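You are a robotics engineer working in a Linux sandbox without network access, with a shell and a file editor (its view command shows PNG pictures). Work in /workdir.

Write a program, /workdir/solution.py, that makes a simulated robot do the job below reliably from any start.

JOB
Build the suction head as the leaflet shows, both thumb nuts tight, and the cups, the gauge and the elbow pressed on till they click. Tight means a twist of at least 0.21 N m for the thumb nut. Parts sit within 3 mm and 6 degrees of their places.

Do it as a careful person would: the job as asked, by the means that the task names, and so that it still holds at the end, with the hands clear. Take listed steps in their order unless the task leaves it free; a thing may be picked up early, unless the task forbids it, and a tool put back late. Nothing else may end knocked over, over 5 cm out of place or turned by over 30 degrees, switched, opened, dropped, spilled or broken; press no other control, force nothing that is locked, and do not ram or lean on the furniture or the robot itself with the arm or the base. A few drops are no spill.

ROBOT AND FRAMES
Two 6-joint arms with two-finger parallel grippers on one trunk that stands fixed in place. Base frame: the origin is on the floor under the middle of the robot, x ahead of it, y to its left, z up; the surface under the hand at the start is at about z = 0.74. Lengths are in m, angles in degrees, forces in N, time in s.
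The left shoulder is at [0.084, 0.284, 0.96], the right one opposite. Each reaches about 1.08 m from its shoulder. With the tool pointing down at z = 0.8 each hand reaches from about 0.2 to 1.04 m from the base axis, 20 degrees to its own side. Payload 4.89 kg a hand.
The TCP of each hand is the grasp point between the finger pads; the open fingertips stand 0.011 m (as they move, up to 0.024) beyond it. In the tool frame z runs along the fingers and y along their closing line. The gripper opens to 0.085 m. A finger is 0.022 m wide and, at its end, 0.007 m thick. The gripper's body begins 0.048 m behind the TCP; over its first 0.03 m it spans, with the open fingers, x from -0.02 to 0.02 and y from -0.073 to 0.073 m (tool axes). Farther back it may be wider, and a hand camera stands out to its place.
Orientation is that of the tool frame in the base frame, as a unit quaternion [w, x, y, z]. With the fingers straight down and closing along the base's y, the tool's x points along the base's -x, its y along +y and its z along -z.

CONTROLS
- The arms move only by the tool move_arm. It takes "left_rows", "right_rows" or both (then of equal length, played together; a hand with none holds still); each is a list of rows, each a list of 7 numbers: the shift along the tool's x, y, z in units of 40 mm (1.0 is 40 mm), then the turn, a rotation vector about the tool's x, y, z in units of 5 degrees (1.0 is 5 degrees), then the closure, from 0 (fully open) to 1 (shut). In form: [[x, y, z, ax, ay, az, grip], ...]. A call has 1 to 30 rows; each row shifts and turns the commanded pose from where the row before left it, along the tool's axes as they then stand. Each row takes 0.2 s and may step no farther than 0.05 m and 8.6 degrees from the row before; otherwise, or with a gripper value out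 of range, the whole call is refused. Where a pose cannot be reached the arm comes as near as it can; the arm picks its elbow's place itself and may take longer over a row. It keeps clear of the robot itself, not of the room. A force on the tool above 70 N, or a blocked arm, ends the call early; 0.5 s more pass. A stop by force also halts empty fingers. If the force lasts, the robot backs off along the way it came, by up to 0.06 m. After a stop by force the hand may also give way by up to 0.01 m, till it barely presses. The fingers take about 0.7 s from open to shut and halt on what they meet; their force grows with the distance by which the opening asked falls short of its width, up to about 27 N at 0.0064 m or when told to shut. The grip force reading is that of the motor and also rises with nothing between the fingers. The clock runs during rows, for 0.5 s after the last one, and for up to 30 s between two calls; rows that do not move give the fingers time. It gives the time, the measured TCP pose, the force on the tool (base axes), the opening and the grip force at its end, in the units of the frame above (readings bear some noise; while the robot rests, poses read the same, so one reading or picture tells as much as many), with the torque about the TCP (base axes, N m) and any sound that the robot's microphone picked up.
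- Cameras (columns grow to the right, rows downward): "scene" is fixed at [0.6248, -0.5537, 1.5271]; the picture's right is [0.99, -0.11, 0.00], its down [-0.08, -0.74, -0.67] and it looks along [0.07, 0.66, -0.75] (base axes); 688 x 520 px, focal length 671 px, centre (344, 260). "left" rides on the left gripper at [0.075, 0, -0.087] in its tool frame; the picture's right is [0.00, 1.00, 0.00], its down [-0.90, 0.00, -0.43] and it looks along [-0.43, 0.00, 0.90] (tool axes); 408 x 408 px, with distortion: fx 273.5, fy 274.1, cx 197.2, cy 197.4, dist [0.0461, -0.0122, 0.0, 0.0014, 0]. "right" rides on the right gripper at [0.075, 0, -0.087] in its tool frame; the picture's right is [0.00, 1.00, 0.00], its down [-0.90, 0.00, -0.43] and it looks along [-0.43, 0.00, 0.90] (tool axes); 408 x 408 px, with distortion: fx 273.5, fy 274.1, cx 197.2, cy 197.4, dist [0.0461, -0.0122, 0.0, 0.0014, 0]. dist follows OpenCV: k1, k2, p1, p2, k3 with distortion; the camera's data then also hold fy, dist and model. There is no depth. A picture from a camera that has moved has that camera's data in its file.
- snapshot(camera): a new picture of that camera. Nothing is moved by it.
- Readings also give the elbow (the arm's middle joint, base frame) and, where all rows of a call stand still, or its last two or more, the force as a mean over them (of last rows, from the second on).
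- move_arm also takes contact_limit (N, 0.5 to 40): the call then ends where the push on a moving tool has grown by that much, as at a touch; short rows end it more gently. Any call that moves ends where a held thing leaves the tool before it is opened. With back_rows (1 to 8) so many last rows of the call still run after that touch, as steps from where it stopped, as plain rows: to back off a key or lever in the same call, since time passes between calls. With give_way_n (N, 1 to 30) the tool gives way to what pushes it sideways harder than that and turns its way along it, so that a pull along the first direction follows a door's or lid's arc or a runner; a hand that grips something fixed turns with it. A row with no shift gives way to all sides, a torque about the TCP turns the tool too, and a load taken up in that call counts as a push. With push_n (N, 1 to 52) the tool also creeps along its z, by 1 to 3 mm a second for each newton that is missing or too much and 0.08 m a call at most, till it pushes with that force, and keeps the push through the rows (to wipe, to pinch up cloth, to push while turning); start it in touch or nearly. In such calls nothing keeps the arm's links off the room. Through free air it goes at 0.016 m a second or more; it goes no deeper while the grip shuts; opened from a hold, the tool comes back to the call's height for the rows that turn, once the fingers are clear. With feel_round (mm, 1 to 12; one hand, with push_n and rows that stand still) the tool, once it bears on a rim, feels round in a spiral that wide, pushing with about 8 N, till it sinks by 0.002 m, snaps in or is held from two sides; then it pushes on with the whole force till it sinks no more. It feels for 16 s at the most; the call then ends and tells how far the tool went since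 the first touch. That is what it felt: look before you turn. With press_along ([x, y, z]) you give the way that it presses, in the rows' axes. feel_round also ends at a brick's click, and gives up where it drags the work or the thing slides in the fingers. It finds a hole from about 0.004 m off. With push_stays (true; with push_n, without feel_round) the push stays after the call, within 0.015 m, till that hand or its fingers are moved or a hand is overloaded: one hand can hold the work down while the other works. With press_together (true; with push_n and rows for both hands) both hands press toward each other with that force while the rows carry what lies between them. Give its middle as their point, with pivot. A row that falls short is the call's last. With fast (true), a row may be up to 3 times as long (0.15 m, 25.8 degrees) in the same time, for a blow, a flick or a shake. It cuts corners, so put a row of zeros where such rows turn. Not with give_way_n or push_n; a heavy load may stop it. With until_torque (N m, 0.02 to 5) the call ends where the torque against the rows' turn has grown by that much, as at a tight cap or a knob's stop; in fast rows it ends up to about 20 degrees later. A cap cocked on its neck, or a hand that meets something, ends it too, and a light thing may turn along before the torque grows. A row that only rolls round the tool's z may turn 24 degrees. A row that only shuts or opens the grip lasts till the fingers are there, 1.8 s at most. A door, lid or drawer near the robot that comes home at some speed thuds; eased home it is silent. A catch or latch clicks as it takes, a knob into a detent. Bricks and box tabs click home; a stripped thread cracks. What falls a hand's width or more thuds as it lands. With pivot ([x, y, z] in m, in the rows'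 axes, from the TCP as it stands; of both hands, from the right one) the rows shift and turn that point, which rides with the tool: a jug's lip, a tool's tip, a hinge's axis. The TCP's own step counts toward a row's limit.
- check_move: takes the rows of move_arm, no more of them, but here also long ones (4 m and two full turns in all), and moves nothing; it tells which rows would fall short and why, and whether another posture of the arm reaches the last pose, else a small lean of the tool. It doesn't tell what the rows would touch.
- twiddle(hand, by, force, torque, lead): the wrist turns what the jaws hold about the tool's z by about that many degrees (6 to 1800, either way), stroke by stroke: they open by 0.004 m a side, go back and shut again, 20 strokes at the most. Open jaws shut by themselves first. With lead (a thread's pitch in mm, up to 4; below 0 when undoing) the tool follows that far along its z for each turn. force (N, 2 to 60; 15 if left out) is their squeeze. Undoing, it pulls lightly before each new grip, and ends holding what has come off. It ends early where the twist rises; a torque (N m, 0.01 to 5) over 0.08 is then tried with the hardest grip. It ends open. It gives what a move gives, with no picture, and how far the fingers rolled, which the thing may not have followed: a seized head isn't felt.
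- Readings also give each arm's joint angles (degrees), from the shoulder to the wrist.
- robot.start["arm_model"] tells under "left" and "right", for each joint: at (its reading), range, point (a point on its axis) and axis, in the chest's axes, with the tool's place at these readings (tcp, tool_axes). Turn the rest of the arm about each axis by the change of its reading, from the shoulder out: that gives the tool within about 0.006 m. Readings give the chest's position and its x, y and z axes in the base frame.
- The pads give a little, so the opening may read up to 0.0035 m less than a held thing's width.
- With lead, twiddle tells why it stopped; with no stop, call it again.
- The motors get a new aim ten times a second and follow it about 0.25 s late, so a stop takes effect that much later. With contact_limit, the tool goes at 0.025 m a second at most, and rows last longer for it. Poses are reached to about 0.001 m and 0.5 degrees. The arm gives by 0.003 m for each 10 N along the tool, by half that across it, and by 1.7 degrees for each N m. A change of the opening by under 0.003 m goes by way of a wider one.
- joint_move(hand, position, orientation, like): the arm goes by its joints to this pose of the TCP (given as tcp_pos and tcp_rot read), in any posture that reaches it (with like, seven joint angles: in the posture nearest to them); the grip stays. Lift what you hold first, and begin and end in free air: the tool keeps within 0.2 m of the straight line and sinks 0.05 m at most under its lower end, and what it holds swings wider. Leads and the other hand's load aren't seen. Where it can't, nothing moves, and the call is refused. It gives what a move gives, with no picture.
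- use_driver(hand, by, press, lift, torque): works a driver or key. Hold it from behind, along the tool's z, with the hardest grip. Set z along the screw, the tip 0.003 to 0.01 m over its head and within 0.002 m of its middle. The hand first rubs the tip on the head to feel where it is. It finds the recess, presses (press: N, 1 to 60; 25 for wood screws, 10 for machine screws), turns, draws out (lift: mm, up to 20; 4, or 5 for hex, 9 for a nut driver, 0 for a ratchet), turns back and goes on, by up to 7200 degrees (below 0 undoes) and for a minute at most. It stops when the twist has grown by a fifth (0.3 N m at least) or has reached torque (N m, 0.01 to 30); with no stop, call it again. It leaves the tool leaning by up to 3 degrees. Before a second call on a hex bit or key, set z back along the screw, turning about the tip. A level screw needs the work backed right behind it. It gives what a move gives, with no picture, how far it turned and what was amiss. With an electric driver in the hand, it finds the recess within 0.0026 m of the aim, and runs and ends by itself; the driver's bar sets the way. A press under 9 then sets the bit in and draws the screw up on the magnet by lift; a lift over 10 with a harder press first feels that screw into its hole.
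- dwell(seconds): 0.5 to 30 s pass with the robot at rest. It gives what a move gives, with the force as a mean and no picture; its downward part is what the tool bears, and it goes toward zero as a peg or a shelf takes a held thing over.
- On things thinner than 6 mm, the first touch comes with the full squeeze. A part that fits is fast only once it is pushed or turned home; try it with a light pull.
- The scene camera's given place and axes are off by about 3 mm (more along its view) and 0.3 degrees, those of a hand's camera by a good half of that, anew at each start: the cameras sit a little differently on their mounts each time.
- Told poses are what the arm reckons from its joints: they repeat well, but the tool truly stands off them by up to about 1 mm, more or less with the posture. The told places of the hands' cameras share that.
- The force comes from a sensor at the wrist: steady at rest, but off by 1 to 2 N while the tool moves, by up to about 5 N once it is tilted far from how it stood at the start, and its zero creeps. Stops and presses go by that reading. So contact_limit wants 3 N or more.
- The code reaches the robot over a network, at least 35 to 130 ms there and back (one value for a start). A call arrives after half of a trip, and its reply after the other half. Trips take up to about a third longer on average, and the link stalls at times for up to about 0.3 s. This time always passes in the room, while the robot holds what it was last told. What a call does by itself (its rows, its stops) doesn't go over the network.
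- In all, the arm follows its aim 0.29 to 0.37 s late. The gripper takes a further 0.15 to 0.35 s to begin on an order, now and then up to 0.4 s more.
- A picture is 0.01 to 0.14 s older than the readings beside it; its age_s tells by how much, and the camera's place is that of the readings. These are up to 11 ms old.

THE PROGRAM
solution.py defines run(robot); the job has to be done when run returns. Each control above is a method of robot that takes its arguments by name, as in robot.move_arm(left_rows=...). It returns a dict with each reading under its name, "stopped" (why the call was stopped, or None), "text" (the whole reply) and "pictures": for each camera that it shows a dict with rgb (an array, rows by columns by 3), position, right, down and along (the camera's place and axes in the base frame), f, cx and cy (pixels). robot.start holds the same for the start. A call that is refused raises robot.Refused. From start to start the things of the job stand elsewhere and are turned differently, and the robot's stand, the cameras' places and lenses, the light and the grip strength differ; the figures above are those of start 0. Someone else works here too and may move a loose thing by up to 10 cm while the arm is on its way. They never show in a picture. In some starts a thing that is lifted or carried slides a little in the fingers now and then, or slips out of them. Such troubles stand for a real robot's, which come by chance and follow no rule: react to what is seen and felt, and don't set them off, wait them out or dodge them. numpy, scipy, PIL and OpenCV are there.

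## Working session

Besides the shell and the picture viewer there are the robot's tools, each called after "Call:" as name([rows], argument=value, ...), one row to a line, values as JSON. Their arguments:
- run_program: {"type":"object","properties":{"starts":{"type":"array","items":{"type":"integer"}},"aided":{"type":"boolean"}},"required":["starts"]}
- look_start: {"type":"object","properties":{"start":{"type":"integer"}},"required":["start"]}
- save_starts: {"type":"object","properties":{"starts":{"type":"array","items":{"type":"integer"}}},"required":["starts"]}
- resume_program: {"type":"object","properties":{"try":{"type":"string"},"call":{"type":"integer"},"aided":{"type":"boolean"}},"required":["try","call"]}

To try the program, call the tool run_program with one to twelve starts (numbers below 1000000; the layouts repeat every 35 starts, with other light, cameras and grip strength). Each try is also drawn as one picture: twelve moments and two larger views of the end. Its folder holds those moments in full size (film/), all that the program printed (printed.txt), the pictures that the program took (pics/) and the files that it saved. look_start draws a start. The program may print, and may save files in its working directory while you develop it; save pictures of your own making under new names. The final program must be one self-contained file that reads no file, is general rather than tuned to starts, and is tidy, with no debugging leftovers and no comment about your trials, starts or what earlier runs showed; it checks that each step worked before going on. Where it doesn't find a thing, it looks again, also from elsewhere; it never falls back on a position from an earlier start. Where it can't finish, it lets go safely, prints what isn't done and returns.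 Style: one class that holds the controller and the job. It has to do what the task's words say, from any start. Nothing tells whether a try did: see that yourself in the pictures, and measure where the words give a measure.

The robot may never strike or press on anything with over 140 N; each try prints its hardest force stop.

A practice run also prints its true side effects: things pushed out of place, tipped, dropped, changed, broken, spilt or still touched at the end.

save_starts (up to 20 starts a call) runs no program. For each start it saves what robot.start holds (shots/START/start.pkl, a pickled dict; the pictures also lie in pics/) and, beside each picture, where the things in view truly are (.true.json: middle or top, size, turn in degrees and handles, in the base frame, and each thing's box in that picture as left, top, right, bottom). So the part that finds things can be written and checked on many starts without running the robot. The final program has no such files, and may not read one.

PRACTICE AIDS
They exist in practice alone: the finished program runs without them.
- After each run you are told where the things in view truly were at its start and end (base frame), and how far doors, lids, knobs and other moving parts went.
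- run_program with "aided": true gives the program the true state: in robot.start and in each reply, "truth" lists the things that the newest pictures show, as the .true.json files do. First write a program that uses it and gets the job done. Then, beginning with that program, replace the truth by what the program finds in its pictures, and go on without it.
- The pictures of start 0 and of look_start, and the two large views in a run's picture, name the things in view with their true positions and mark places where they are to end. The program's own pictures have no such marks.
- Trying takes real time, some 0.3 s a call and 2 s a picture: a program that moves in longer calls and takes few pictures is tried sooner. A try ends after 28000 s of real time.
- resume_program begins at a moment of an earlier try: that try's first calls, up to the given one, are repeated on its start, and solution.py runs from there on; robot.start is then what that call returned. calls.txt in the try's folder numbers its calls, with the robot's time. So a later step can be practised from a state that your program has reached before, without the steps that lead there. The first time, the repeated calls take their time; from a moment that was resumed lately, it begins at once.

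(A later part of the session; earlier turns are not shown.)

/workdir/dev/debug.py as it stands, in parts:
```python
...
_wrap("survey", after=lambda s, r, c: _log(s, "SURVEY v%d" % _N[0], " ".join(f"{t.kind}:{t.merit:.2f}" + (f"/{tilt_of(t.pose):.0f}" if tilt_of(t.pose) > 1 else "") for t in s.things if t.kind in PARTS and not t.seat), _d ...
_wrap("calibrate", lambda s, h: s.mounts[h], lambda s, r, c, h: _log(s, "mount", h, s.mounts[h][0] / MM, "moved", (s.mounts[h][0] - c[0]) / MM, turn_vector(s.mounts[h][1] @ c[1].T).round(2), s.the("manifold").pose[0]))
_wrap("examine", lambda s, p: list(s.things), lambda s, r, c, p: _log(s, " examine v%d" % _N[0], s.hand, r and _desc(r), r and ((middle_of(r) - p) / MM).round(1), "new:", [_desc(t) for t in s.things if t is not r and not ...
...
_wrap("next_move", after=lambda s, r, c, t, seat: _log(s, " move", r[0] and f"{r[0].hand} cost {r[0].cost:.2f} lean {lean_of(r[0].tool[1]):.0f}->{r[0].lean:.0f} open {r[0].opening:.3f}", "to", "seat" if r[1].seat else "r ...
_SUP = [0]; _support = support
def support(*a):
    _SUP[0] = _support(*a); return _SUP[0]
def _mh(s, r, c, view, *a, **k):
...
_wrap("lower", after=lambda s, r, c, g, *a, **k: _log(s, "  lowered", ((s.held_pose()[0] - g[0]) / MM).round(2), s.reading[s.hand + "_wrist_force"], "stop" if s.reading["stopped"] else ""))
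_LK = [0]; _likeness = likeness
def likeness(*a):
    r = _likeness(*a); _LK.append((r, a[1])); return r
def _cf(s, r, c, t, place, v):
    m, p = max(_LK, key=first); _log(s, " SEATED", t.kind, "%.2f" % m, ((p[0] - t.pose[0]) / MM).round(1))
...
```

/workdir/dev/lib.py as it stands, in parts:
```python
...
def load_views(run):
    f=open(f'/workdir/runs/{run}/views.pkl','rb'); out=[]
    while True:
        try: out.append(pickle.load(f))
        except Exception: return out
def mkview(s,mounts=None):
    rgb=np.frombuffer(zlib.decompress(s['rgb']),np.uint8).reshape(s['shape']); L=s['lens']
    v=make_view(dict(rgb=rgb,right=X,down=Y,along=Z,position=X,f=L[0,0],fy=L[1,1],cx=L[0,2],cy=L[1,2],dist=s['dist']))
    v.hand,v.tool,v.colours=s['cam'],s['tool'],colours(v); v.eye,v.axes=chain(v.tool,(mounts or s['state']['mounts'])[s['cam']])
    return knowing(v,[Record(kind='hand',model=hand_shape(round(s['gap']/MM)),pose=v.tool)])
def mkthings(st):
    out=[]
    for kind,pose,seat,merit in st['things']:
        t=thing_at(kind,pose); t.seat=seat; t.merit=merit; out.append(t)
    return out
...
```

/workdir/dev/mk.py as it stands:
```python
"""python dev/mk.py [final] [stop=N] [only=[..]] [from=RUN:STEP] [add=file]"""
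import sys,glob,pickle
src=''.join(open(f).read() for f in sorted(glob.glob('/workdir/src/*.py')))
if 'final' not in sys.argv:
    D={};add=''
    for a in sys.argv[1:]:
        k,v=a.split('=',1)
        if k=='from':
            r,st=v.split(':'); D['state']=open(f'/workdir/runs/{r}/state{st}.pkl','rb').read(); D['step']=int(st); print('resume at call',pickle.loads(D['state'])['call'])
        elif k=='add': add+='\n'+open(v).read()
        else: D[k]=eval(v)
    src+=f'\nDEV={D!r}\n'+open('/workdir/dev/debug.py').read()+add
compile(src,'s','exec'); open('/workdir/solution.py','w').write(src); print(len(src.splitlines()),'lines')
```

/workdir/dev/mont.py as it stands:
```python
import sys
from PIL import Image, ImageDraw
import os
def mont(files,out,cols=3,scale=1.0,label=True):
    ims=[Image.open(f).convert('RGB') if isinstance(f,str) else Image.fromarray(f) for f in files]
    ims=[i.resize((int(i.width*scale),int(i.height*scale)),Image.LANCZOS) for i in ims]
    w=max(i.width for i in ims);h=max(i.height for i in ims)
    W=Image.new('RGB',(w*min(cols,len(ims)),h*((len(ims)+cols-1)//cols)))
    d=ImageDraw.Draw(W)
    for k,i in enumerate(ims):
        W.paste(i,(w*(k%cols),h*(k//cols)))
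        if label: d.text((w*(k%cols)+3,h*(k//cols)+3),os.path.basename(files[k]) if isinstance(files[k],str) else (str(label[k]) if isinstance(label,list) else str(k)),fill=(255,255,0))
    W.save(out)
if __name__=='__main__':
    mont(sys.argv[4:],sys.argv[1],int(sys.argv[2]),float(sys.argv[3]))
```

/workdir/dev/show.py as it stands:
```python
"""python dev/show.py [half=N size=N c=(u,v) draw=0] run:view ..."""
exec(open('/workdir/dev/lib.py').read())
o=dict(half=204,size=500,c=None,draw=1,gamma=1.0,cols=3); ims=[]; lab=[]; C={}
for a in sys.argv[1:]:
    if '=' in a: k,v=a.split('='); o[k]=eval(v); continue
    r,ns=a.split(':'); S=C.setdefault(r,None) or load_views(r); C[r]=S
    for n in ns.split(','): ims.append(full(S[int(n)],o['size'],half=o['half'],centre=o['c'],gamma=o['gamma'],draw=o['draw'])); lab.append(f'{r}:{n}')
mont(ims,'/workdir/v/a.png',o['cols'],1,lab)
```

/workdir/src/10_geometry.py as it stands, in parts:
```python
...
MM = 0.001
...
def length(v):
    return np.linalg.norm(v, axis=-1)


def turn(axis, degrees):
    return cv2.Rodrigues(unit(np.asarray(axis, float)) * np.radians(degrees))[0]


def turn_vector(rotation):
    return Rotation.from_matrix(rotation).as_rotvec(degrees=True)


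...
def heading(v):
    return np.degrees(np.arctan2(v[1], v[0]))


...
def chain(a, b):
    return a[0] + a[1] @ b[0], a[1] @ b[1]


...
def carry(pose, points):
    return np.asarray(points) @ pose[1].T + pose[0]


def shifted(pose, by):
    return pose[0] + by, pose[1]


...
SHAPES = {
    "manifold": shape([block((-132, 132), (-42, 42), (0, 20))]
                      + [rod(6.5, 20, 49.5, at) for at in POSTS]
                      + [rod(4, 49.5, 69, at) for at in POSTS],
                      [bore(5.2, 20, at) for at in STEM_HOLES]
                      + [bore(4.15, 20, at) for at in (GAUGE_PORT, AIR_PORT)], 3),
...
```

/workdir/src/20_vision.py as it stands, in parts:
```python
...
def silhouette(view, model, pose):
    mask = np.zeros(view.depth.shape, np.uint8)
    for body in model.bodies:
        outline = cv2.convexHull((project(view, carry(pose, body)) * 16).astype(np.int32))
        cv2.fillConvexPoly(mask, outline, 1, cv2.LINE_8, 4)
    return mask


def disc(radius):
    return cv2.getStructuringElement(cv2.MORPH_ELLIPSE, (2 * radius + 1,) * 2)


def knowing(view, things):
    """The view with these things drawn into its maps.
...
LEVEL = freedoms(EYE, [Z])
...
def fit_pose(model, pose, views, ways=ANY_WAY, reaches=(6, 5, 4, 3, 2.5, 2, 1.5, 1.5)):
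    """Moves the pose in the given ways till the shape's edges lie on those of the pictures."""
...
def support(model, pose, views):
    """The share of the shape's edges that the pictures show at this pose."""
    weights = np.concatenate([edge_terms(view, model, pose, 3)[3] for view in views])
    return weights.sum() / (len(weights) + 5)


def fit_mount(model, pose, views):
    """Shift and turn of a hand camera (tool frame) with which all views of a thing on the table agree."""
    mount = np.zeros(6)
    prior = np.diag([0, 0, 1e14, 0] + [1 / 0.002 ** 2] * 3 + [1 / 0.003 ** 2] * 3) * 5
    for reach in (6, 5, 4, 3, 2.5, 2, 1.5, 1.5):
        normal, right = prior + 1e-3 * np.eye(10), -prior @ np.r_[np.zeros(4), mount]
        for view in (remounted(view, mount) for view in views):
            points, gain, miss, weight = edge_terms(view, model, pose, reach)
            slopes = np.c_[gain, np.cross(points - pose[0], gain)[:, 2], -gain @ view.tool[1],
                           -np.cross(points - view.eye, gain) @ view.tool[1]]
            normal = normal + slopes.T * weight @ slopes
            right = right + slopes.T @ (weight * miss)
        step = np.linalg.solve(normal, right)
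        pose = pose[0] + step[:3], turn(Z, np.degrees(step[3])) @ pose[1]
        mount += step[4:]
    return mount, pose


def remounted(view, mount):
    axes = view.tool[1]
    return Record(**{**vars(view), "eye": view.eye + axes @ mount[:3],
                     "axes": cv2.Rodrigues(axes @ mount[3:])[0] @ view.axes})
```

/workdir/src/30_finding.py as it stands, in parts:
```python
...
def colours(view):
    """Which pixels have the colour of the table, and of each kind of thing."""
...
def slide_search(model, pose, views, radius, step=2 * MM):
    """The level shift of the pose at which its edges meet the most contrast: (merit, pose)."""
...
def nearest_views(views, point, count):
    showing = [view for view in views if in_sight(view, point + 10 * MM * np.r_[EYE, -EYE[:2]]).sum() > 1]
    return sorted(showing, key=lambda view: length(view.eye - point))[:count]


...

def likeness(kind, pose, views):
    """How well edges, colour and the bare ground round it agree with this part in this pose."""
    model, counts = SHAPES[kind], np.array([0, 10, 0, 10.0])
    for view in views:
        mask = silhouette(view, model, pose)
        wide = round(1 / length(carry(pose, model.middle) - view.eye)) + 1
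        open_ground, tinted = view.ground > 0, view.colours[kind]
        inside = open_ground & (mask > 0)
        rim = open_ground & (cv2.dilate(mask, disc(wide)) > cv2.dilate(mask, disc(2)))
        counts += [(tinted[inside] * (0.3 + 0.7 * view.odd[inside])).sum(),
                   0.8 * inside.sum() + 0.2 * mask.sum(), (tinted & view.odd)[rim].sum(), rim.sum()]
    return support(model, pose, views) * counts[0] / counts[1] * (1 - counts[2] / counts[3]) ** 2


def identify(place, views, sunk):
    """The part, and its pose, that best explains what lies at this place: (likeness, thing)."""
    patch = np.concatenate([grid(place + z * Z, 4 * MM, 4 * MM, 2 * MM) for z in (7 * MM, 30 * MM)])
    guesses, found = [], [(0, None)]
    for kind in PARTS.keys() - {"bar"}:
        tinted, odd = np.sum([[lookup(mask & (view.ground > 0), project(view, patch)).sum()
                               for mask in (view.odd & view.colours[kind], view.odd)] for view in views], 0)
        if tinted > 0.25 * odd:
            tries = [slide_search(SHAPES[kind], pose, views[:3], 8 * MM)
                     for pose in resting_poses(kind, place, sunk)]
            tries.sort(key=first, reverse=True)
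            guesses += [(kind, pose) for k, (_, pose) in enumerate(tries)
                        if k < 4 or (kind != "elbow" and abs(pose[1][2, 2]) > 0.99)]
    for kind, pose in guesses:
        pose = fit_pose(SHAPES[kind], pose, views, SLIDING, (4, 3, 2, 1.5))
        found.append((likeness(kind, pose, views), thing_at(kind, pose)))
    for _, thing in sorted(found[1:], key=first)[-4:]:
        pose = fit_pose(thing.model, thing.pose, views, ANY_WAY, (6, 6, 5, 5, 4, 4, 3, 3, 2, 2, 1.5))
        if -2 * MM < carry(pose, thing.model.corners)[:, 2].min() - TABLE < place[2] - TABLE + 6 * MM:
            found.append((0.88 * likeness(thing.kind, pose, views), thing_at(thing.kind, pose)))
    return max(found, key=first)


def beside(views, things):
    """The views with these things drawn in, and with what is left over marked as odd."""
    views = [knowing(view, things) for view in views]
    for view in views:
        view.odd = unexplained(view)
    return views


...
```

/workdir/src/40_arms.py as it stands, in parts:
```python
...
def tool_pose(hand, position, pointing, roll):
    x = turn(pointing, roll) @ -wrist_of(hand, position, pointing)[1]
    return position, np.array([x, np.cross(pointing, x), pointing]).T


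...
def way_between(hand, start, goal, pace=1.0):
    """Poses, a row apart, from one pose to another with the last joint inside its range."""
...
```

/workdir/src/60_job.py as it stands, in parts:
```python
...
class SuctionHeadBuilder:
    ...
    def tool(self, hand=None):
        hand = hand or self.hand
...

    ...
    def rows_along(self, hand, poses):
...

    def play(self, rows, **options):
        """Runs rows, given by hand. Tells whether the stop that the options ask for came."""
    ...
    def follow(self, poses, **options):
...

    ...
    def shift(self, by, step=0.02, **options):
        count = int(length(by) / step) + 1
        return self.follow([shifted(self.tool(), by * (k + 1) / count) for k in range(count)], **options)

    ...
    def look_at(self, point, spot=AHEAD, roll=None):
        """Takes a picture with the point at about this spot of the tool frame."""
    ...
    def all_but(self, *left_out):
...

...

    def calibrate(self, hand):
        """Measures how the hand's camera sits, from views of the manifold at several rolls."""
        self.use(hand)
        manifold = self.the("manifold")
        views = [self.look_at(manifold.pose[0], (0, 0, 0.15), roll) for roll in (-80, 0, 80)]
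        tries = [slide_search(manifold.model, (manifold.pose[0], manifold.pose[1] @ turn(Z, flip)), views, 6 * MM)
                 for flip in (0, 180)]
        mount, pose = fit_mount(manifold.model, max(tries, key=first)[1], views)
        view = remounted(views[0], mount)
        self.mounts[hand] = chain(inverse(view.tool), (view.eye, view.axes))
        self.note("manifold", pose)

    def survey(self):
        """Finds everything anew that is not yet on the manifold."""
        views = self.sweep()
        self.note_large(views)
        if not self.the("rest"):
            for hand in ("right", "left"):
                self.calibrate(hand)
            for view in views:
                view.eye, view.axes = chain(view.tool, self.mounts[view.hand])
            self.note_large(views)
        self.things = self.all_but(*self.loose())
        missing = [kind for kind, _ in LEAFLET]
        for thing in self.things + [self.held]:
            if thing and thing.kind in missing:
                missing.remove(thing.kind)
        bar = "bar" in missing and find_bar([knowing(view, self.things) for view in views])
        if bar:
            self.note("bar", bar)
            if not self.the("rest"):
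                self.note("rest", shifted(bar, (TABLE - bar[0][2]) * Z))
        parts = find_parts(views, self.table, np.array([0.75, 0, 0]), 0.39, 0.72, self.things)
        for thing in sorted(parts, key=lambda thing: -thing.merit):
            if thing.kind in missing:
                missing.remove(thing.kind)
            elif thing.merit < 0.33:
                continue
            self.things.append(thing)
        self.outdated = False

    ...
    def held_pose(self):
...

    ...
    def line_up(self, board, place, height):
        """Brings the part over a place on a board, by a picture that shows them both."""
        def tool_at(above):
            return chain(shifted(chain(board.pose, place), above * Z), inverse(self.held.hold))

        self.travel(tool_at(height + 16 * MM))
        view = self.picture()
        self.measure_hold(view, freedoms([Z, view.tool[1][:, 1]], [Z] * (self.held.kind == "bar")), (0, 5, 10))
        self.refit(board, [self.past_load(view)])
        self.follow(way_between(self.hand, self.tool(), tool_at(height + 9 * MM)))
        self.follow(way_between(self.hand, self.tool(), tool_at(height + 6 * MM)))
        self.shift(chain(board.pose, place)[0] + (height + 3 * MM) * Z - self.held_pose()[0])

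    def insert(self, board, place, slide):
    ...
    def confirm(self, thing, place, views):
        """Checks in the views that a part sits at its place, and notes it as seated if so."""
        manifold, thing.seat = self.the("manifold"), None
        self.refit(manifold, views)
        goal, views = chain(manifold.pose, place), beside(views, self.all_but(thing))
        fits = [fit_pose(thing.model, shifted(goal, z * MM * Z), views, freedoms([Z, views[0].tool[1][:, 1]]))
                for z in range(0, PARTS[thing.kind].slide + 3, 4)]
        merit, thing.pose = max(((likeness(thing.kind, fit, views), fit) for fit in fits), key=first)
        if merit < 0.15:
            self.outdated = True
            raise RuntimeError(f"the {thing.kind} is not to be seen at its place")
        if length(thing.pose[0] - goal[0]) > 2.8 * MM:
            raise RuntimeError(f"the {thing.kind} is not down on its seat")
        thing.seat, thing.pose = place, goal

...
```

```bash
cd /workdir && grep mount runs/010*/log.txt | cut -c1-200; cat > dev/x1.py <<'EOF'

def experiment(b):
    b.hand='left'; cmd=[b.tool()]
    def do(rows,tag,**o):
        b.play({'left':rows},**o)
        for r in rows: cmd[0]=chain(cmd[0],(np.array(r[:3])*0.04,Rotation.from_rotvec(np.array(r[3:6])*5,degrees=True).as_matrix()))
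        t=b.tool(); return np.r_[(t[0]-cmd[0][0])/MM,turn_vector(t[1]@cmd[0][1].T)*10]
    do(b.rows_along('left',way_between('left',b.tool(),tool_pose('left',np.array([0.76,0.08,0.95]),-Z,30))),'go')
    R=lambda x=0,y=0,z=0:[x/40,y/40,z/40,0,0,0,0]
    for tag,seq,o in (('still',[[R()]]*4,{}),('down3',[[R(z=3)]]*10,{}),('up3+still',[[R(z=-3),R(),R(),R()]]*10,{}),('down1',[[R(z=1)]]*10,{}),
                  ('updown',[[R(z=-10),R(z=10)]]*6,{}),('x3',[[R(x=3)]]*5+[[R(x=-3)]]*5,{}),('y3',[[R(y=3)]]*5+[[R(y=-3)]]*5,{}),('x.5',[[R(x=.5)]]*8+[[R(x=-.5)]]*8,{}),
                  ('x.3z2',[[R(x=.3,z=2)]]*6+[[R(x=-.3,z=2)]]*6,{}),('guard',[[R(z=-2)]*3]*6,dict(contact_limit=5)),('rot',[[[0,0,0,0,0,.04,0]]]*8,{})):
        E=np.array([do(rows,tag,**o) for rows in seq])
        print(tag,file=_LOG)
        for row in E.T: print('   '+' '.join('%5.1f'%v for v in row),file=_LOG)
EOF
python dev/mk.py add=dev/x1.py; python dev/show.py size=408 010_start8:12,13,14,15,16,17
```

```text
runs/010_start0/log.txt:[27 t35 r30] mount right [ 76.9088   0.3625 -85.947 ] moved [0.2088 0.2881 1.2531] [-0.07  0.01  0.  ] [0.7946 0.1295 0.74  ]
runs/010_start0/log.txt:[34 t49 r38] mount left [ 74.8012   1.1246 -85.5445] moved [-0.2239  1.0992  2.106 ] [-0.1  -0.03 -0.01] [0.7927 0.1322 0.74  ]
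runs/010_start3/log.txt:[27 t38 r32] mount right [ 75.0293   1.153  -88.1094] moved [-0.7707 -0.047  -0.5094] [-0.03 -0.04  0.  ] [0.7104 0.1126 0.74  ]
runs/010_start3/log.txt:[35 t54 r41] mount left [ 76.2683   2.2878 -87.3054] moved [0.5683 1.813  0.0938] [ 0.01  0.08 -0.02] [0.7106 0.1133 0.74  ]
runs/010_start30/log.txt:[26 t32 r28] mount right [ 74.2656   0.9159 -86.8748] moved [0.8168 1.282  0.4217] [ 0.02  0.01 -0.01] [0.7265 0.0147 0.74  ]
runs/010_start30/log.txt:[34 t48 r36] mount left [ 73.2132  -0.0562 -86.2552] moved [-1.6868  0.1438  1.2448] [0.05 0.03 0.  ] [0.726  0.0138 0.74  ]
runs/010_start8/log.txt:[26 t35 r30] mount right [ 74.2955   0.5396 -87.235 ] moved [-0.6045 -0.7604  0.065 ] [ 0.02 -0.04  0.03] [0.8938 0.0717 0.74  ]
runs/010_start8/log.txt:[33 t50 r39] mount left [ 73.5564   0.6591 -84.2889] moved [-1.6424  0.0087  3.0111] [ 0.04  0.02 -0.  ] [0.898  0.0681 0.74  ]
1572 lines
```

Call:
run_program(starts=[30], aided=true)

```text
start 30: the program ran to its end; ended at 98 s after 103 calls; force stops 0; side effects: none; picture: runs/011_start30/film.png
truly, at the start (base frame, m): vacuum manifold middle [0.726, 0.014, 0.774], turned -80.0 degrees; brass stem middle [0.626, 0.268, 0.783], turned -84.0 degrees; nylon sleeve middle [0.727, -0.434, 0.752], turned -20.0 degrees; brass stem middle [0.632, 0.208, 0.783], turned -84.0 degrees; nylon sleeve middle [0.632, -0.439, 0.752], turned -155.0 degrees; brass stem middle [0.685, 0.274, 0.783], turned -84.0 degrees; nylon sleeve middle [0.892, -0.075, 0.752], turned -150.0 degrees; brass stem middle [0.692, 0.214, 0.783], turned -84.0 degrees; nylon sleeve middle [0.875, -0.216, 0.752], turned -139.0 degrees; clamp bar middle [0.835, 0.0, 0.757], turned -90.0 degrees; suction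 cup middle [0.577, -0.036, 0.752], turned -10.0 degrees; suction cup middle [0.548, -0.123, 0.752], turned 5.0 degrees; suction cup middle [0.604, -0.138, 0.752], turned -140.0 degrees; suction cup middle [0.703, -0.165, 0.752], turned 53.0 degrees; thumb nut middle [0.784, -0.431, 0.747], turned -54.0 degrees; thumb nut middle [0.854, -0.342, 0.747], turned 11.0 degrees
truly, at the end (base frame, m): vacuum manifold middle [0.726, 0.014, 0.774], turned -80.0 degrees; brass stem middle [0.626, 0.268, 0.783], turned -84.0 degrees; nylon sleeve middle [0.727, -0.434, 0.752], turned -20.0 degrees; brass stem middle [0.632, 0.208, 0.783], turned -84.0 degrees; nylon sleeve middle [0.632, -0.439, 0.752], turned -155.0 degrees; brass stem middle [0.685, 0.274, 0.783], turned -84.0 degrees; nylon sleeve middle [0.892, -0.075, 0.752], turned -150.0 degrees; brass stem middle [0.692, 0.214, 0.783], turned -84.0 degrees; nylon sleeve middle [0.875, -0.216, 0.752], turned -139.0 degrees; clamp bar middle [0.835, 0.0, 0.757], turned -90.0 degrees; suction cup middle [0.577, -0.036, 0.752], turned -10.0 degrees; suction cup middle [0.548, -0.123, 0.752], turned 5.0 degrees; suction cup middle [0.604, -0.138, 0.752], turned -140.0 degrees; suction cup middle [0.703, -0.165, 0.752], turned 53.0 degrees; thumb nut middle [0.784, -0.431, 0.747], turned -54.0 degrees; thumb nut middle [0.854, -0.342, 0.747], turned 11.0 degrees
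```

```bash
cd /workdir && cat runs/011_start30/log.txt
```

```text
still
    -0.5  -0.5  -0.5  -0.5
     0.3   0.3   0.3   0.3
     0.2   0.3   0.3   0.3
    -0.4  -0.4  -0.4  -0.4
    -1.1  -1.1  -1.1  -1.1
     2.0   2.0   2.0   2.0
down3
    -0.4  -0.1   0.0  -0.3  -0.2  -0.1  -0.2  -0.2  -0.3   0.0
     0.0   0.0   0.0   0.2   0.1   0.0  -0.1  -0.1  -0.1  -0.1
     0.3   0.2   0.7   0.4   1.0   0.8   0.6   0.4   0.2   0.4
    -0.4  -0.4  -0.4  -0.4  -0.4  -0.4  -0.4  -0.4  -0.4  -0.4
    -1.1  -1.1  -1.1  -1.1  -1.1  -1.1  -1.1  -1.1  -1.1  -1.1
     2.0   2.0   2.0   2.0   2.0   2.0   2.0   2.0   2.0   2.0
up3+still
     0.0  -0.2  -0.2  -0.2  -0.3  -0.4  -0.4  -0.3  -0.3  -0.2
     0.0  -0.2  -0.1   0.0   0.0  -0.1   0.2  -0.2  -0.1  -0.1
     0.4   0.6   0.3   0.5   0.5   0.7   0.7   0.8   0.8   0.6
    -0.4  -0.4  -0.4  -0.4  -0.4  -0.4  -0.4  -0.4  -0.4  -0.4
    -1.1  -1.1  -1.1  -1.1  -1.1  -1.1  -1.1  -1.1  -1.1  -1.1
     2.0   2.0   2.0   2.0   2.0   2.0   2.0   2.0   2.0   2.0
down1
    -0.3  -0.4  -0.4  -0.4  -0.3  -0.3  -0.3  -0.1  -0.2  -0.2
     0.0   0.0   0.0   0.1   0.1  -0.1  -0.2   0.0   0.0  -0.1
     0.6   0.7   0.4   0.7   0.4   0.7   0.6   0.5   0.4   0.5
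    -0.4  -0.4  -0.4  -0.4  -0.4  -0.4  -0.4  -0.4  -0.4  -0.4
    -1.1  -1.1  -1.1  -1.1  -1.1  -1.1  -1.1  -1.1  -1.1  -1.1
     2.0   2.0   2.0   2.0   2.0   2.0   2.0   2.0   2.0   2.0
updown
    -0.3  -0.3  -0.3  -0.3  -0.5  -0.5
    -0.1   0.0   0.0   0.1   0.1   0.1
     1.0   0.7   1.0   0.9   0.8   0.9
    -0.4  -0.4  -0.4  -0.4  -0.4  -0.4
    -1.1  -1.1  -1.1  -1.1  -1.1  -1.1
     2.0   2.0   2.0   2.0   2.0   2.0
x3
     0.2   0.5   0.1   0.7  -0.1   0.2  -0.1   0.2  -0.9  -0.1
     0.1   0.3   0.0  -0.2  -0.4   0.3  -0.4  -0.2   0.1   0.1
     0.5   0.6   0.5   0.5   0.6   0.7   0.6   0.4   0.5   0.8
    -0.4  -0.4  -0.4  -0.4  -0.4  -0.4  -0.4  -0.4  -0.4  -0.4
    -1.1  -1.1  -1.1  -1.1  -1.1  -1.1  -1.1  -1.1  -1.1  -1.1
     2.0   2.0   2.0   2.0   2.0   2.0   2.0   2.0   2.0   2.0
y3
     0.5   0.5  -0.4  -0.4  -0.2   0.1   0.1  -0.1  -0.1  -0.6
    -0.2   0.4  -0.6  -0.1  -0.6   0.6   0.0   0.3  -0.1   0.4
     0.7   0.6   0.6   0.7   0.3   0.4   0.6   0.9   0.7   0.5
    -0.4  -0.4  -0.4  -0.4  -0.4  -0.4  -0.4  -0.4  -0.4  -0.4
    -1.1  -1.1  -1.1  -1.1  -1.1  -1.1  -1.1  -1.1  -1.1  -1.1
     2.0   2.0   2.0   2.0   2.0   2.0   2.0   2.0   2.0   2.0
x.5
    -0.2   0.1  -0.1   0.3  -0.1   0.3   0.2   0.6   0.2  -0.1   0.1  -0.3  -0.2  -0.5  -0.1  -0.4
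     0.1  -0.2   0.0  -0.4   0.1  -0.3   0.3  -0.2   0.2   0.5   0.1   0.6  -0.1   0.4  -0.3   0.2
     0.6   0.6   0.6   0.6   0.6   0.7   0.6   0.6   0.6   0.6   0.4   0.4   0.7   0.7   0.6   0.6
    -0.4  -0.4  -0.4  -0.4  -0.4  -0.4  -0.4  -0.4  -0.4  -0.4  -0.4  -0.4  -0.4  -0.4  -0.4  -0.4
    -1.1  -1.1  -1.1  -1.1  -1.1  -1.1  -1.1  -1.1  -1.1  -1.1  -1.1  -1.1  -1.1  -1.1  -1.1  -1.1
     2.0   2.0   2.0   2.0   2.0   2.0   2.0   2.0   2.0   2.0   2.0   2.0   2.0   2.0   2.0   2.0
x.3z2
    -0.3  -0.2  -0.1  -0.2  -0.2   0.3   0.0  -0.4   0.0  -0.2  -0.1   0.2
     0.2  -0.2  -0.3   0.2   0.1  -0.1   0.2   0.4  -0.3  -0.2   0.1  -0.6
     0.6   0.4   0.4   0.5   0.7   0.5   0.6   0.4   0.5   0.4   0.3  -0.2
    -0.4  -0.4  -0.4  -0.4  -0.4  -0.4  -0.4  -0.4  -0.4  -0.4  -0.4  -0.4
    -1.1  -1.1  -1.1  -1.1  -1.1  -1.1  -1.1  -1.1  -1.1  -1.1  -1.1  -1.1
     2.0   2.0   2.0   2.0   2.0   2.0   2.0   2.0   2.0   2.0   2.0   2.0
guard
    -0.3  -0.2  -0.3  -0.1  -0.4  -0.3
     0.0  -0.2  -0.1   0.0  -0.1  -0.1
     0.4   0.9   0.2   0.6   0.7   0.8
    -0.4  -0.4  -0.4  -0.4  -0.4  -0.4
    -1.1  -1.1  -1.1  -1.1  -1.1  -1.1
     2.0   2.0   2.0   2.0   2.0   2.0
rot
    -0.3  -0.3  -0.3  -0.3  -0.3  -0.3  -0.3  -0.3
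     0.0   0.0   0.0   0.0   0.0   0.0   0.0   0.0
     0.8   0.8   0.8   0.8   0.8   0.8   0.7   0.7
    -0.4  -0.5  -0.5  -0.5  -0.5  -0.5  -0.5  -0.5
    -1.1  -1.1  -1.1  -1.1  -1.1  -1.1  -1.0  -1.0
    -0.7   1.3   3.3   0.2   2.2  -0.9   1.1   3.1
[103 t98 r37] END
```

View /workdir/v/a.png

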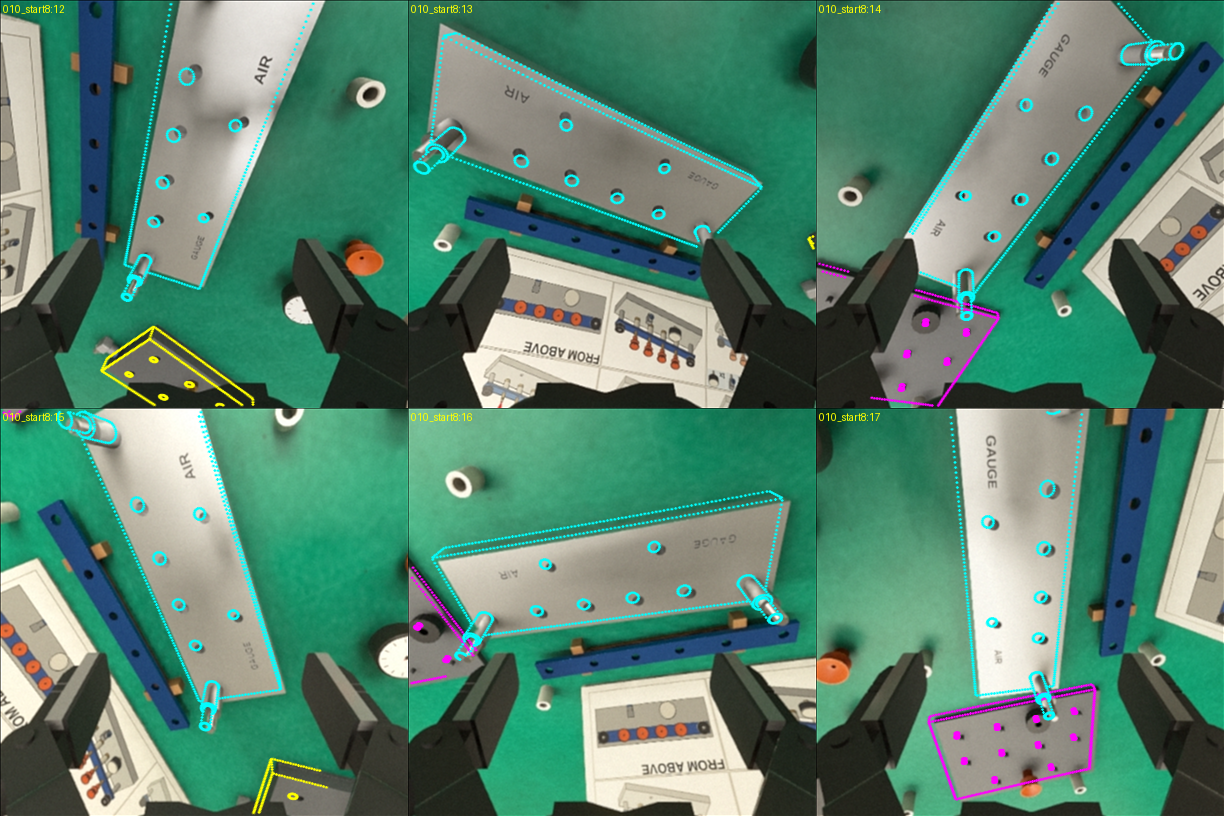

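```bash
cd /workdir; cat > dev/t5.py <<'EOF'
exec(open('/workdir/dev/lib.py').read())
S=load_views('010_start8'); V=[mkview(s) for s in S[15:18]]; m=[t for t in mkthings(S[15]['state']) if t.kind=='manifold'][0]
print(m.pose[0],heading(m.pose[1][:,0]))
for flip in (0,180):
    r=slide_search(m.model,(m.pose[0],m.pose[1]@turn(Z,flip)),V,6*MM); print(r[0],r[1][0])
    mount,pose=fit_mount(m.model,r[1],V); print(mount/MM,pose[0],heading(pose[1][:,0]),support(m.model,pose,[remounted(v,mount) for v in V]))
for v in V:
    p=fit_pose(m.model,m.pose,[v],LEVEL,(10,8,6,5,4,3,2,2)); print(p[0],heading(p[1][:,0]),support(m.model,p,[v]))
EOF
python dev/t5.py
```

```text
[0.8938 0.0717 0.74  ] -93.81891380484882
0.4142676585138181 [0.8978 0.0677 0.74  ]
[-1.6424  0.0087  3.0111  0.6477  0.4237 -0.0624] [0.898  0.0681 0.74  ] -93.65956928546682 0.3906685113174883
0.26914554406266183 [0.8978 0.0697 0.74  ]
[-1.2056 -0.5156  2.8781  1.0261  0.746   0.027 ] [0.8974 0.0686 0.74  ] 86.33176439745064 0.2817511631472368
[0.8913 0.0761 0.7411] -93.68691231589564 0.5836750903398262
[0.8967 0.076  0.7423] -93.67513054009596 0.6670114366056886
[0.8977 0.07   0.7432] -93.63092799646068 0.7849469404448194
```

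```bash
cd /workdir && cat > dev/ed.py <<'EOF'
def sub(f,*pairs):
    p='/workdir/'+f; s=open(p).read()
    for a,b in zip(pairs[::2],pairs[1::2]):
        assert s.count(a)==1,(f,s.count(a),a[:70]); s=s.replace(a,b)
    open(p,'w').write(s)
def block(f,start,end,new):
    p='/workdir/'+f; s=open(p).read(); a=s.index(start); b=s.index(end,a+1) if end else len(s)
    open(p,'w').write(s[:a]+new+s[b:])
G,V,F,A,GR,J,D='src/10_geometry.py','src/20_vision.py','src/30_finding.py','src/40_arms.py','src/50_grasps.py','src/60_job.py','dev/debug.py'
EOF
python - <<'EOF'
exec(open('/workdir/dev/ed.py').read())
sub(V,'''    mount = np.zeros(6)
    prior = np.diag([0, 0, 1e14, 0] + [1 / 0.002 ** 2] * 3 + [1 / 0.003 ** 2] * 3) * 5
''','''    apparent = [fit_pose(model, slide_search(model, pose, [view], 12 * MM)[1], [view], LEVEL) for view in views]
    rough = np.linalg.lstsq(np.concatenate([np.c_[-view.tool[1], X, Y] for view in views]),
                            np.concatenate([seen[0] - pose[0] for seen in apparent]), rcond=0.05)[0]
    mount, pose = np.r_[rough[:3], 0, 0, 0], shifted(pose, np.r_[rough[3:], 0])
    prior = np.diag([0, 0, 1e14, 0] + [1 / 0.002 ** 2] * 3 + [1 / 0.004 ** 2] * 3) * 5
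''')
sub(J,'''    def calibrate(self, hand):''','''    def calibrate(self, hand, far_views):''',
'''        views = [self.look_at(manifold.pose[0], (0, 0, 0.15), roll) for roll in (-80, 0, 80)]
        tries = [slide_search(manifold.model, (manifold.pose[0], manifold.pose[1] @ turn(Z, flip)), views, 6 * MM)
                 for flip in (0, 180)]
        mount, pose = fit_mount(manifold.model, max(tries, key=first)[1], views)
''','''        views = [self.look_at(manifold.pose[0], (0.01, 0, 0.105), roll) for roll in (-110, 0, 110)]
        pose = max(manifold.pose, (manifold.pose[0], manifold.pose[1] @ turn(Z, 180)), key=lambda option: sum(
            slide_search(manifold.model, option, [view], 12 * MM)[0] for view in views))
        views += nearest_views([view for view in far_views if view.hand == hand], pose[0], 1)
        mount, pose = fit_mount(manifold.model, pose, views)
''',"self.calibrate(hand)","self.calibrate(hand, views)",
'''        count = int(length(by) / step) + 1
''','''        """Moves in a straight line by whole millimetres, which are the steps that the arm takes."""
        by, count = np.round(by, 3), int(length(by) / step) + 1
''',
'''        self.follow(way_between(self.hand, self.tool(), tool_at(height + 9 * MM)))
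        self.follow(way_between(self.hand, self.tool(), tool_at(height + 6 * MM)))
        self.shift(chain(board.pose, place)[0] + (height + 3 * MM) * Z - self.held_pose()[0])
''','''        aim, tool = tool_at(height + 9 * MM), self.tool()
        half_degrees = np.round(2 * turn_vector(aim[1] @ tool[1].T))
        aim = aim[0], turn(half_degrees, length(half_degrees) / 2) @ tool[1]
        self.follow(way_between(self.hand, tool, aim))
        self.shift(chain(board.pose, place)[0] + (height + 4 * MM) * Z - self.held_pose()[0])
''')
block(F,'def likeness(','def identify(','''def likeness(kind, pose, views):
    """How well edges, colour and the bare ground round it agree with this part in this pose."""
    model, counts = SHAPES[kind], np.array([0, 10, 0, 10.0])
    for view in views:
        mask = silhouette(view, model, pose)
        wide = round(1 / length(carry(pose, model.middle) - view.eye)) + 1
        open_ground, tinted = view.ground > 0, view.colours[kind]
        inside = open_ground & (mask > 0)
        rim = open_ground & (cv2.dilate(mask, disc(wide)) > cv2.dilate(mask, disc(2)))
        counts += [(tinted[inside] * (0.3 + 0.7 * view.odd[inside])).sum(),
                   0.8 * inside.sum() + 0.2 * mask.sum(), (tinted & view.odd)[rim].sum(), rim.sum()]
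    return support(model, pose, views) * counts[0] / counts[1] * (1 - counts[2] / counts[3]) ** 2


''')
sub(J,"beside(views, self.all_but(thing))","[knowing(view, self.all_but(thing)) for view in views]",
"max(((likeness(thing.kind, fit, views), fit) for fit in fits), key=first)\n        if merit < 0.15:","max(((support(thing.model, fit, views), fit) for fit in fits), key=first)\n        if merit < 0.3:")
sub(D,'lambda s, h: s.mounts[h], lambda s, r, c, h:','lambda s, h, v: s.mounts[h], lambda s, r, c, h, v:',
'''_LK = [0]; _likeness = likeness
def likeness(*a):
    r = _likeness(*a); _LK.append((r, a[1])); return r
''','',"_SUP[0] = _support(*a); return","_SUP[0] = _support(*a); _LK.append((_SUP[0] * (a[0] is not SHAPES['manifold']), a[1])); return","_SUP = [0];","_LK = []; _SUP = [0];")
EOF
cat > dev/t5.py <<'EOF'
exec(open('/workdir/dev/lib.py').read())
for r in ('010_start8','010_start0','010_start3','010_start30'):
    S=load_views(r)
    for k in (12,15):
        V=[mkview(s) for s in S[k:k+3]]; m=[t for t in mkthings(S[k]['state']) if t.kind=='manifold'][0]
        V+=nearest_views([mkview(s) for s in S[:12] if s['cam']==S[k]['cam']],m.pose[0],1)
        mount,pose=fit_mount(m.model,m.pose,V); print(mount/MM,pose[0],round(support(m.model,pose,[remounted(v,mount) for v in V]),2))
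EOF
python dev/t5.py; python dev/show.py size=408 half=90 'c=(197,200)' 010_start30:20,21,22,40,41,42;  python dev/mk.py limit=1200
```

```text
[-0.4325 -1.0922  0.0741 -1.1939 -1.3743  0.4497] [0.8938 0.0717 0.74  ] 0.72
[ 1.7741 -3.8773  2.1729  1.4733  0.6225 -2.0461] [0.8942 0.0723 0.74  ] 0.67
[-2.8594  0.892   1.4152 -5.0108 -0.2442 -0.1395] [0.7921 0.1319 0.74  ] 0.64
[-0.0453  0.8316  2.2342 -3.1573 -1.4245  0.511 ] [0.7927 0.1322 0.74  ] 0.7
[-0.7917 -0.4035 -0.6015 -2.552  -0.5008  1.7578] [0.7104 0.1125 0.74  ] 0.69
[ 0.2998  1.8435  0.0406  0.2549  2.5552 -0.0835] [0.7106 0.1133 0.74  ] 0.61
[ 0.6428  1.0939  0.3106 -0.2346  1.0549 -1.1806] [0.7265 0.0146 0.74  ] 0.73
[-2.0975  0.8103  1.156   3.4885  2.3523  1.4503] [0.726  0.0138 0.74  ] 0.74
1560 lines
```

View /workdir/v/a.png

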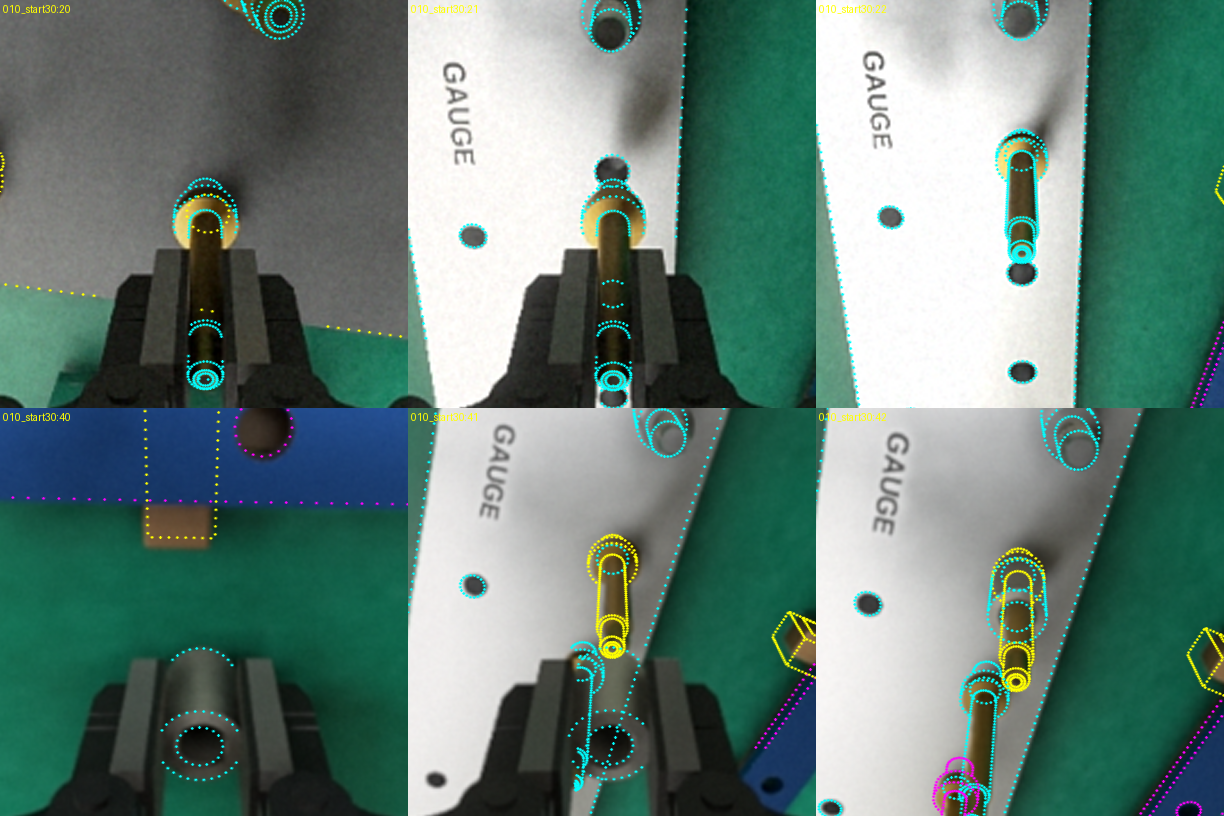

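Call:
run_program(starts=[30,0,3,8], aided=true)

```text
start 30: the program ran to its end; ended at 922 s after 593 calls; force stops 0; side effects: sh manifold on the floor; sh stem0 on the floor; sh sleeve0 on the floor; sh stem1 on the floor; sh sleeve1 on the floor; sh stem2 on the floor; picture: runs/012_start30/film.png
truly, at the start (base frame, m): vacuum manifold middle [0.726, 0.014, 0.774], turned -80.0 degrees; brass stem middle [0.626, 0.268, 0.783], turned -84.0 degrees; nylon sleeve middle [0.727, -0.434, 0.752], turned -20.0 degrees; brass stem middle [0.632, 0.208, 0.783], turned -84.0 degrees; nylon sleeve middle [0.632, -0.439, 0.752], turned -155.0 degrees; brass stem middle [0.685, 0.274, 0.783], turned -84.0 degrees; nylon sleeve middle [0.892, -0.075, 0.752], turned -150.0 degrees; brass stem middle [0.692, 0.214, 0.783], turned -84.0 degrees; nylon sleeve middle [0.875, -0.216, 0.752], turned -139.0 degrees; clamp bar middle [0.835, 0.0, 0.757], turned -90.0 degrees; suction cup middle [0.577, -0.036, 0.752], turned -10.0 degrees; suction cup middle [0.548, -0.123, 0.752], turned 5.0 degrees; suction cup middle [0.604, -0.138, 0.752], turned -140.0 degrees; suction cup middle [0.703, -0.165, 0.752], turned 53.0 degrees; thumb nut middle [0.784, -0.431, 0.747], turned -54.0 degrees; thumb nut middle [0.854, -0.342, 0.747], turned 11.0 degrees
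truly, at the end (base frame, m): vacuum manifold middle [0.298, 0.643, 0.02], turned 136.0 degrees; brass stem middle [0.266, 0.705, 0.028], turned 125.0 degrees; clamp bar middle [0.318, 0.663, 0.022], turned 136.0 degrees; suction cup middle [0.577, -0.036, 0.752], turned -10.0 degrees; suction cup middle [0.548, -0.123, 0.752], turned 5.0 degrees; suction cup middle [0.604, -0.138, 0.752], turned -140.0 degrees; suction cup middle [0.77, -0.333, 0.759], turned -6.0 degrees; thumb nut middle [0.659, 0.068, 0.747], turned 80.0 degrees; thumb nut middle [0.407, 0.588, 0.015], turned 5.0 degrees; vacuum gauge middle [0.569, 0.038, 0.76], turned 22.0 degrees; air elbow middle [0.752, 0.395, 0.747], turned 10.0 degrees; peg board middle [0.702, -0.401, 0.747], turned -87.0 degrees
Trying again: the nut did not come tight.
Trying again: no nut is where it can be taken.
Trying again: the nut did not go in.
Trying again: the nut did not go in.
Trying again: the nut did not go in.
Trying again: the nut did not go in.
Trying again: the nut slipped out of the fingers.
Trying again: the manifold is not where it was.
Not done: nut, nut, cup, cup, cup, cup, gauge, elbow

start 0: the program ran to its end; ended at 1208 s after 868 calls; force stops 0; side effects: none; picture: runs/012_start0/film.png
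truly, at the start (base frame, m): vacuum manifold middle [0.792, 0.132, 0.774], turned -86.0 degrees; brass stem middle [0.712, 0.378, 0.783], turned -92.0 degrees; nylon sleeve middle [0.704, 0.178, 0.752], turned 164.0 degrees; brass stem middle [0.71, 0.318, 0.783], turned -92.0 degrees; nylon sleeve middle [0.704, -0.017, 0.752], turned -142.0 degrees; brass stem middle [0.772, 0.376, 0.783], turned -92.0 degrees; nylon sleeve middle [0.641, -0.019, 0.752], turned 151.0 degrees; brass stem middle [0.77, 0.316, 0.783], turned -92.0 degrees; nylon sleeve middle [0.641, -0.185, 0.748], turned -91.0 degrees; clamp bar middle [0.92, 0.135, 0.757], turned -102.0 degrees; suction cup middle [0.653, 0.043, 0.752], turned -137.0 degrees; suction cup middle [0.944, -0.038, 0.752], turned 107.0 degrees; suction cup middle [0.803, -0.208, 0.76], turned 47.0 degrees; suction cup middle [0.884, -0.044, 0.752], turned -39.0 degrees; thumb nut middle [0.96, -0.184, 0.747], turned -1.0 degrees; thumb nut middle [0.864, -0.168, 0.752], turned -114.0 degrees
truly, at the end (base frame, m): vacuum manifold middle [0.655, -0.009, 0.786], turned -171.0 degrees; brass stem middle [0.593, -0.043, 0.788], turned 145.0 degrees; brass stem middle [0.68, -0.03, 0.788], turned 175.0 degrees; brass stem middle [0.637, -0.036, 0.788], turned 147.0 degrees; brass stem middle [0.724, -0.023, 0.788], turned 177.0 degrees; clamp bar middle [0.659, -0.036, 0.797], turned -172.0 degrees; suction cup middle [0.944, -0.038, 0.752], turned 107.0 degrees; suction cup middle [0.803, -0.208, 0.76], turned 47.0 degrees; suction cup middle [0.884, -0.044, 0.752], turned -39.0 degrees; thumb nut middle [0.544, -0.056, 0.806], turned -105.0 degrees; thumb nut middle [0.774, -0.022, 0.806], turned 147.0 degrees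; vacuum gauge middle [0.756, 0.456, 0.76], turned -22.0 degrees; air elbow middle [0.926, 0.374, 0.747], turned 135.0 degrees; peg board middle [0.76, -0.183, 0.747], turned -90.0 degrees; stem holder middle [0.771, 0.346, 0.749], turned -92.0 degrees; bar rest middle [0.92, 0.135, 0.747], turned -102.0 degrees
Trying again: the nut did not come tight.
Trying again: no nut is where it can be taken.
Trying again: stopped in row 12 (right hand): the held thing left the tool; the commanded pose is now the measured one.
Trying again: no nut is where it can be taken.
Trying again: no nut is where it can be taken.

start 3: the program ran to its end; ended at 1012 s after 635 calls; force stops 0; side effects: sh nut1 is still touched; picture: runs/012_start3/film.png
truly, at the start (base frame, m): vacuum manifold middle [0.711, 0.112, 0.774], turned 10.0 degrees; brass stem middle [0.657, 0.308, 0.783], turned -62.0 degrees; nylon sleeve middle [0.955, -0.292, 0.752], turned -145.0 degrees; brass stem middle [0.685, 0.255, 0.783], turned -62.0 degrees; nylon sleeve middle [0.689, -0.282, 0.76], turned -179.0 degrees; brass stem middle [0.71, 0.336, 0.783], turned -62.0 degrees; nylon sleeve middle [0.933, -0.156, 0.752], turned 15.0 degrees; brass stem middle [0.738, 0.283, 0.783], turned -62.0 degrees; nylon sleeve middle [0.885, 0.177, 0.752], turned 156.0 degrees; clamp bar middle [0.893, 0.021, 0.757], turned -91.0 degrees; suction cup middle [0.683, -0.006, 0.752], turned 20.0 degrees; suction cup middle [0.605, -0.277, 0.752], turned 115.0 degrees; suction cup middle [0.604, -0.093, 0.752], turned -39.0 degrees; suction cup middle [0.617, -0.149, 0.752], turned 45.0 degrees; thumb nut middle [0.59, -0.157, 0.747], turned -12.0 degrees; thumb nut middle [0.97,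 -0.22, 0.747], turned 78.0 degrees
truly, at the end (base frame, m): vacuum manifold middle [0.696, 0.103, 0.774], turned 13.0 degrees; brass stem middle [0.627, 0.109, 0.784], turned -61.0 degrees; brass stem middle [0.755, 0.139, 0.784], turned -80.0 degrees; nylon sleeve middle [0.628, 0.109, 0.778], turned 156.0 degrees; clamp bar middle [0.691, 0.123, 0.793], turned -167.0 degrees; suction cup middle [0.683, -0.006, 0.752], turned 20.0 degrees; suction cup middle [0.604, -0.093, 0.752], turned -39.0 degrees; thumb nut middle [0.578, 0.097, 0.803], turned -14.0 degrees; thumb nut middle [0.36, 0.519, 0.982], turned 169.0 degrees; vacuum gauge middle [0.901, 0.368, 0.76], turned 51.0 degrees; air elbow middle [0.945, 0.193, 0.747], turned 109.0 degrees
Trying again: the nut did not come tight.
Trying again: the manifold is not where it was.
Trying again: the nut did not go in.
Trying again: the nut did not go in.
Trying again: the nut did not go in.
Trying again: the nut did not go in.
Trying again: the nut did not go in.
Trying again: the nut did not go in.
Not done: nut, nut, cup, cup, cup, cup, gauge, elbow

start 8: the program ran to its end; ended at 710 s after 411 calls; force stops 0; side effects: none; picture: runs/012_start8/film.png
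truly, at the start (base frame, m): vacuum manifold middle [0.894, 0.072, 0.774], turned -94.0 degrees; brass stem middle [0.812, 0.473, 0.783], turned -120.0 degrees; nylon sleeve middle [0.958, -0.249, 0.76], turned 147.0 degrees; brass stem middle [0.782, 0.421, 0.783], turned -120.0 degrees; nylon sleeve middle [0.73, -0.23, 0.752], turned -41.0 degrees; brass stem middle [0.864, 0.443, 0.783], turned -120.0 degrees; nylon sleeve middle [0.796, -0.008, 0.752], turned -133.0 degrees; brass stem middle [0.834, 0.391, 0.783], turned -120.0 degrees; nylon sleeve middle [1.036, -0.042, 0.752], turned 171.0 degrees; clamp bar middle [0.985, 0.1, 0.757], turned -90.0 degrees; suction cup middle [0.735, 0.12, 0.752], turned 79.0 degrees; suction cup middle [0.724, 0.009, 0.752], turned -58.0 degrees; suction cup middle [0.713, -0.077, 0.752], turned 72.0 degrees; suction cup middle [0.889, -0.223, 0.76], turned 173.0 degrees; thumb nut middle [0.904, -0.11, 0.756], turned 87.0 degrees; thumb nut middle [0.804, -0.315, 0.747], turned -94.0 degrees
truly, at the end (base frame, m): vacuum manifold middle [0.894, 0.072, 0.774], turned -94.0 degrees; brass stem middle [0.912, 0.004, 0.784], turned -154.0 degrees; nylon sleeve middle [0.914, 0.048, 0.778], turned 125.0 degrees; brass stem middle [0.914, 0.048, 0.784], turned -123.0 degrees; nylon sleeve middle [0.912, 0.004, 0.778], turned 45.0 degrees; brass stem middle [0.917, 0.093, 0.784], turned -124.0 degrees; nylon sleeve middle [0.92, 0.136, 0.778], turned -149.0 degrees; brass stem middle [0.92, 0.136, 0.784], turned -137.0 degrees; nylon sleeve middle [0.917, 0.093, 0.778], turned 150.0 degrees; clamp bar middle [0.985, 0.1, 0.757], turned -90.0 degrees; suction cup middle [0.735, 0.12, 0.752], turned 79.0 degrees; suction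 cup middle [0.724, 0.009, 0.752], turned -58.0 degrees; suction cup middle [0.713, -0.077, 0.752], turned 72.0 degrees; suction cup middle [0.889, -0.223, 0.76], turned 173.0 degrees; thumb nut middle [0.904, -0.11, 0.756], turned 87.0 degrees; thumb nut middle [0.804, -0.315, 0.747], turned -94.0 degrees
Trying again: the sleeve can not be put down as it is held.
Trying again: the sleeve can not be put down as it is held.
Trying again: the sleeve can not be put down as it is held.
Trying again: no bar is where it can be taken.
Trying again: no bar is where it can be taken.
Trying again: no bar is where it can be taken.
Trying again: no bar is where it can be taken.
Trying again: no bar is where it can be taken.
Trying again: no bar is where it can be taken.
Trying again: no bar is where it can be taken.
Trying again: no bar is where it can be taken.
Not done: bar, nut, nut, cup, cup, cup, cup, gauge, elbow
```

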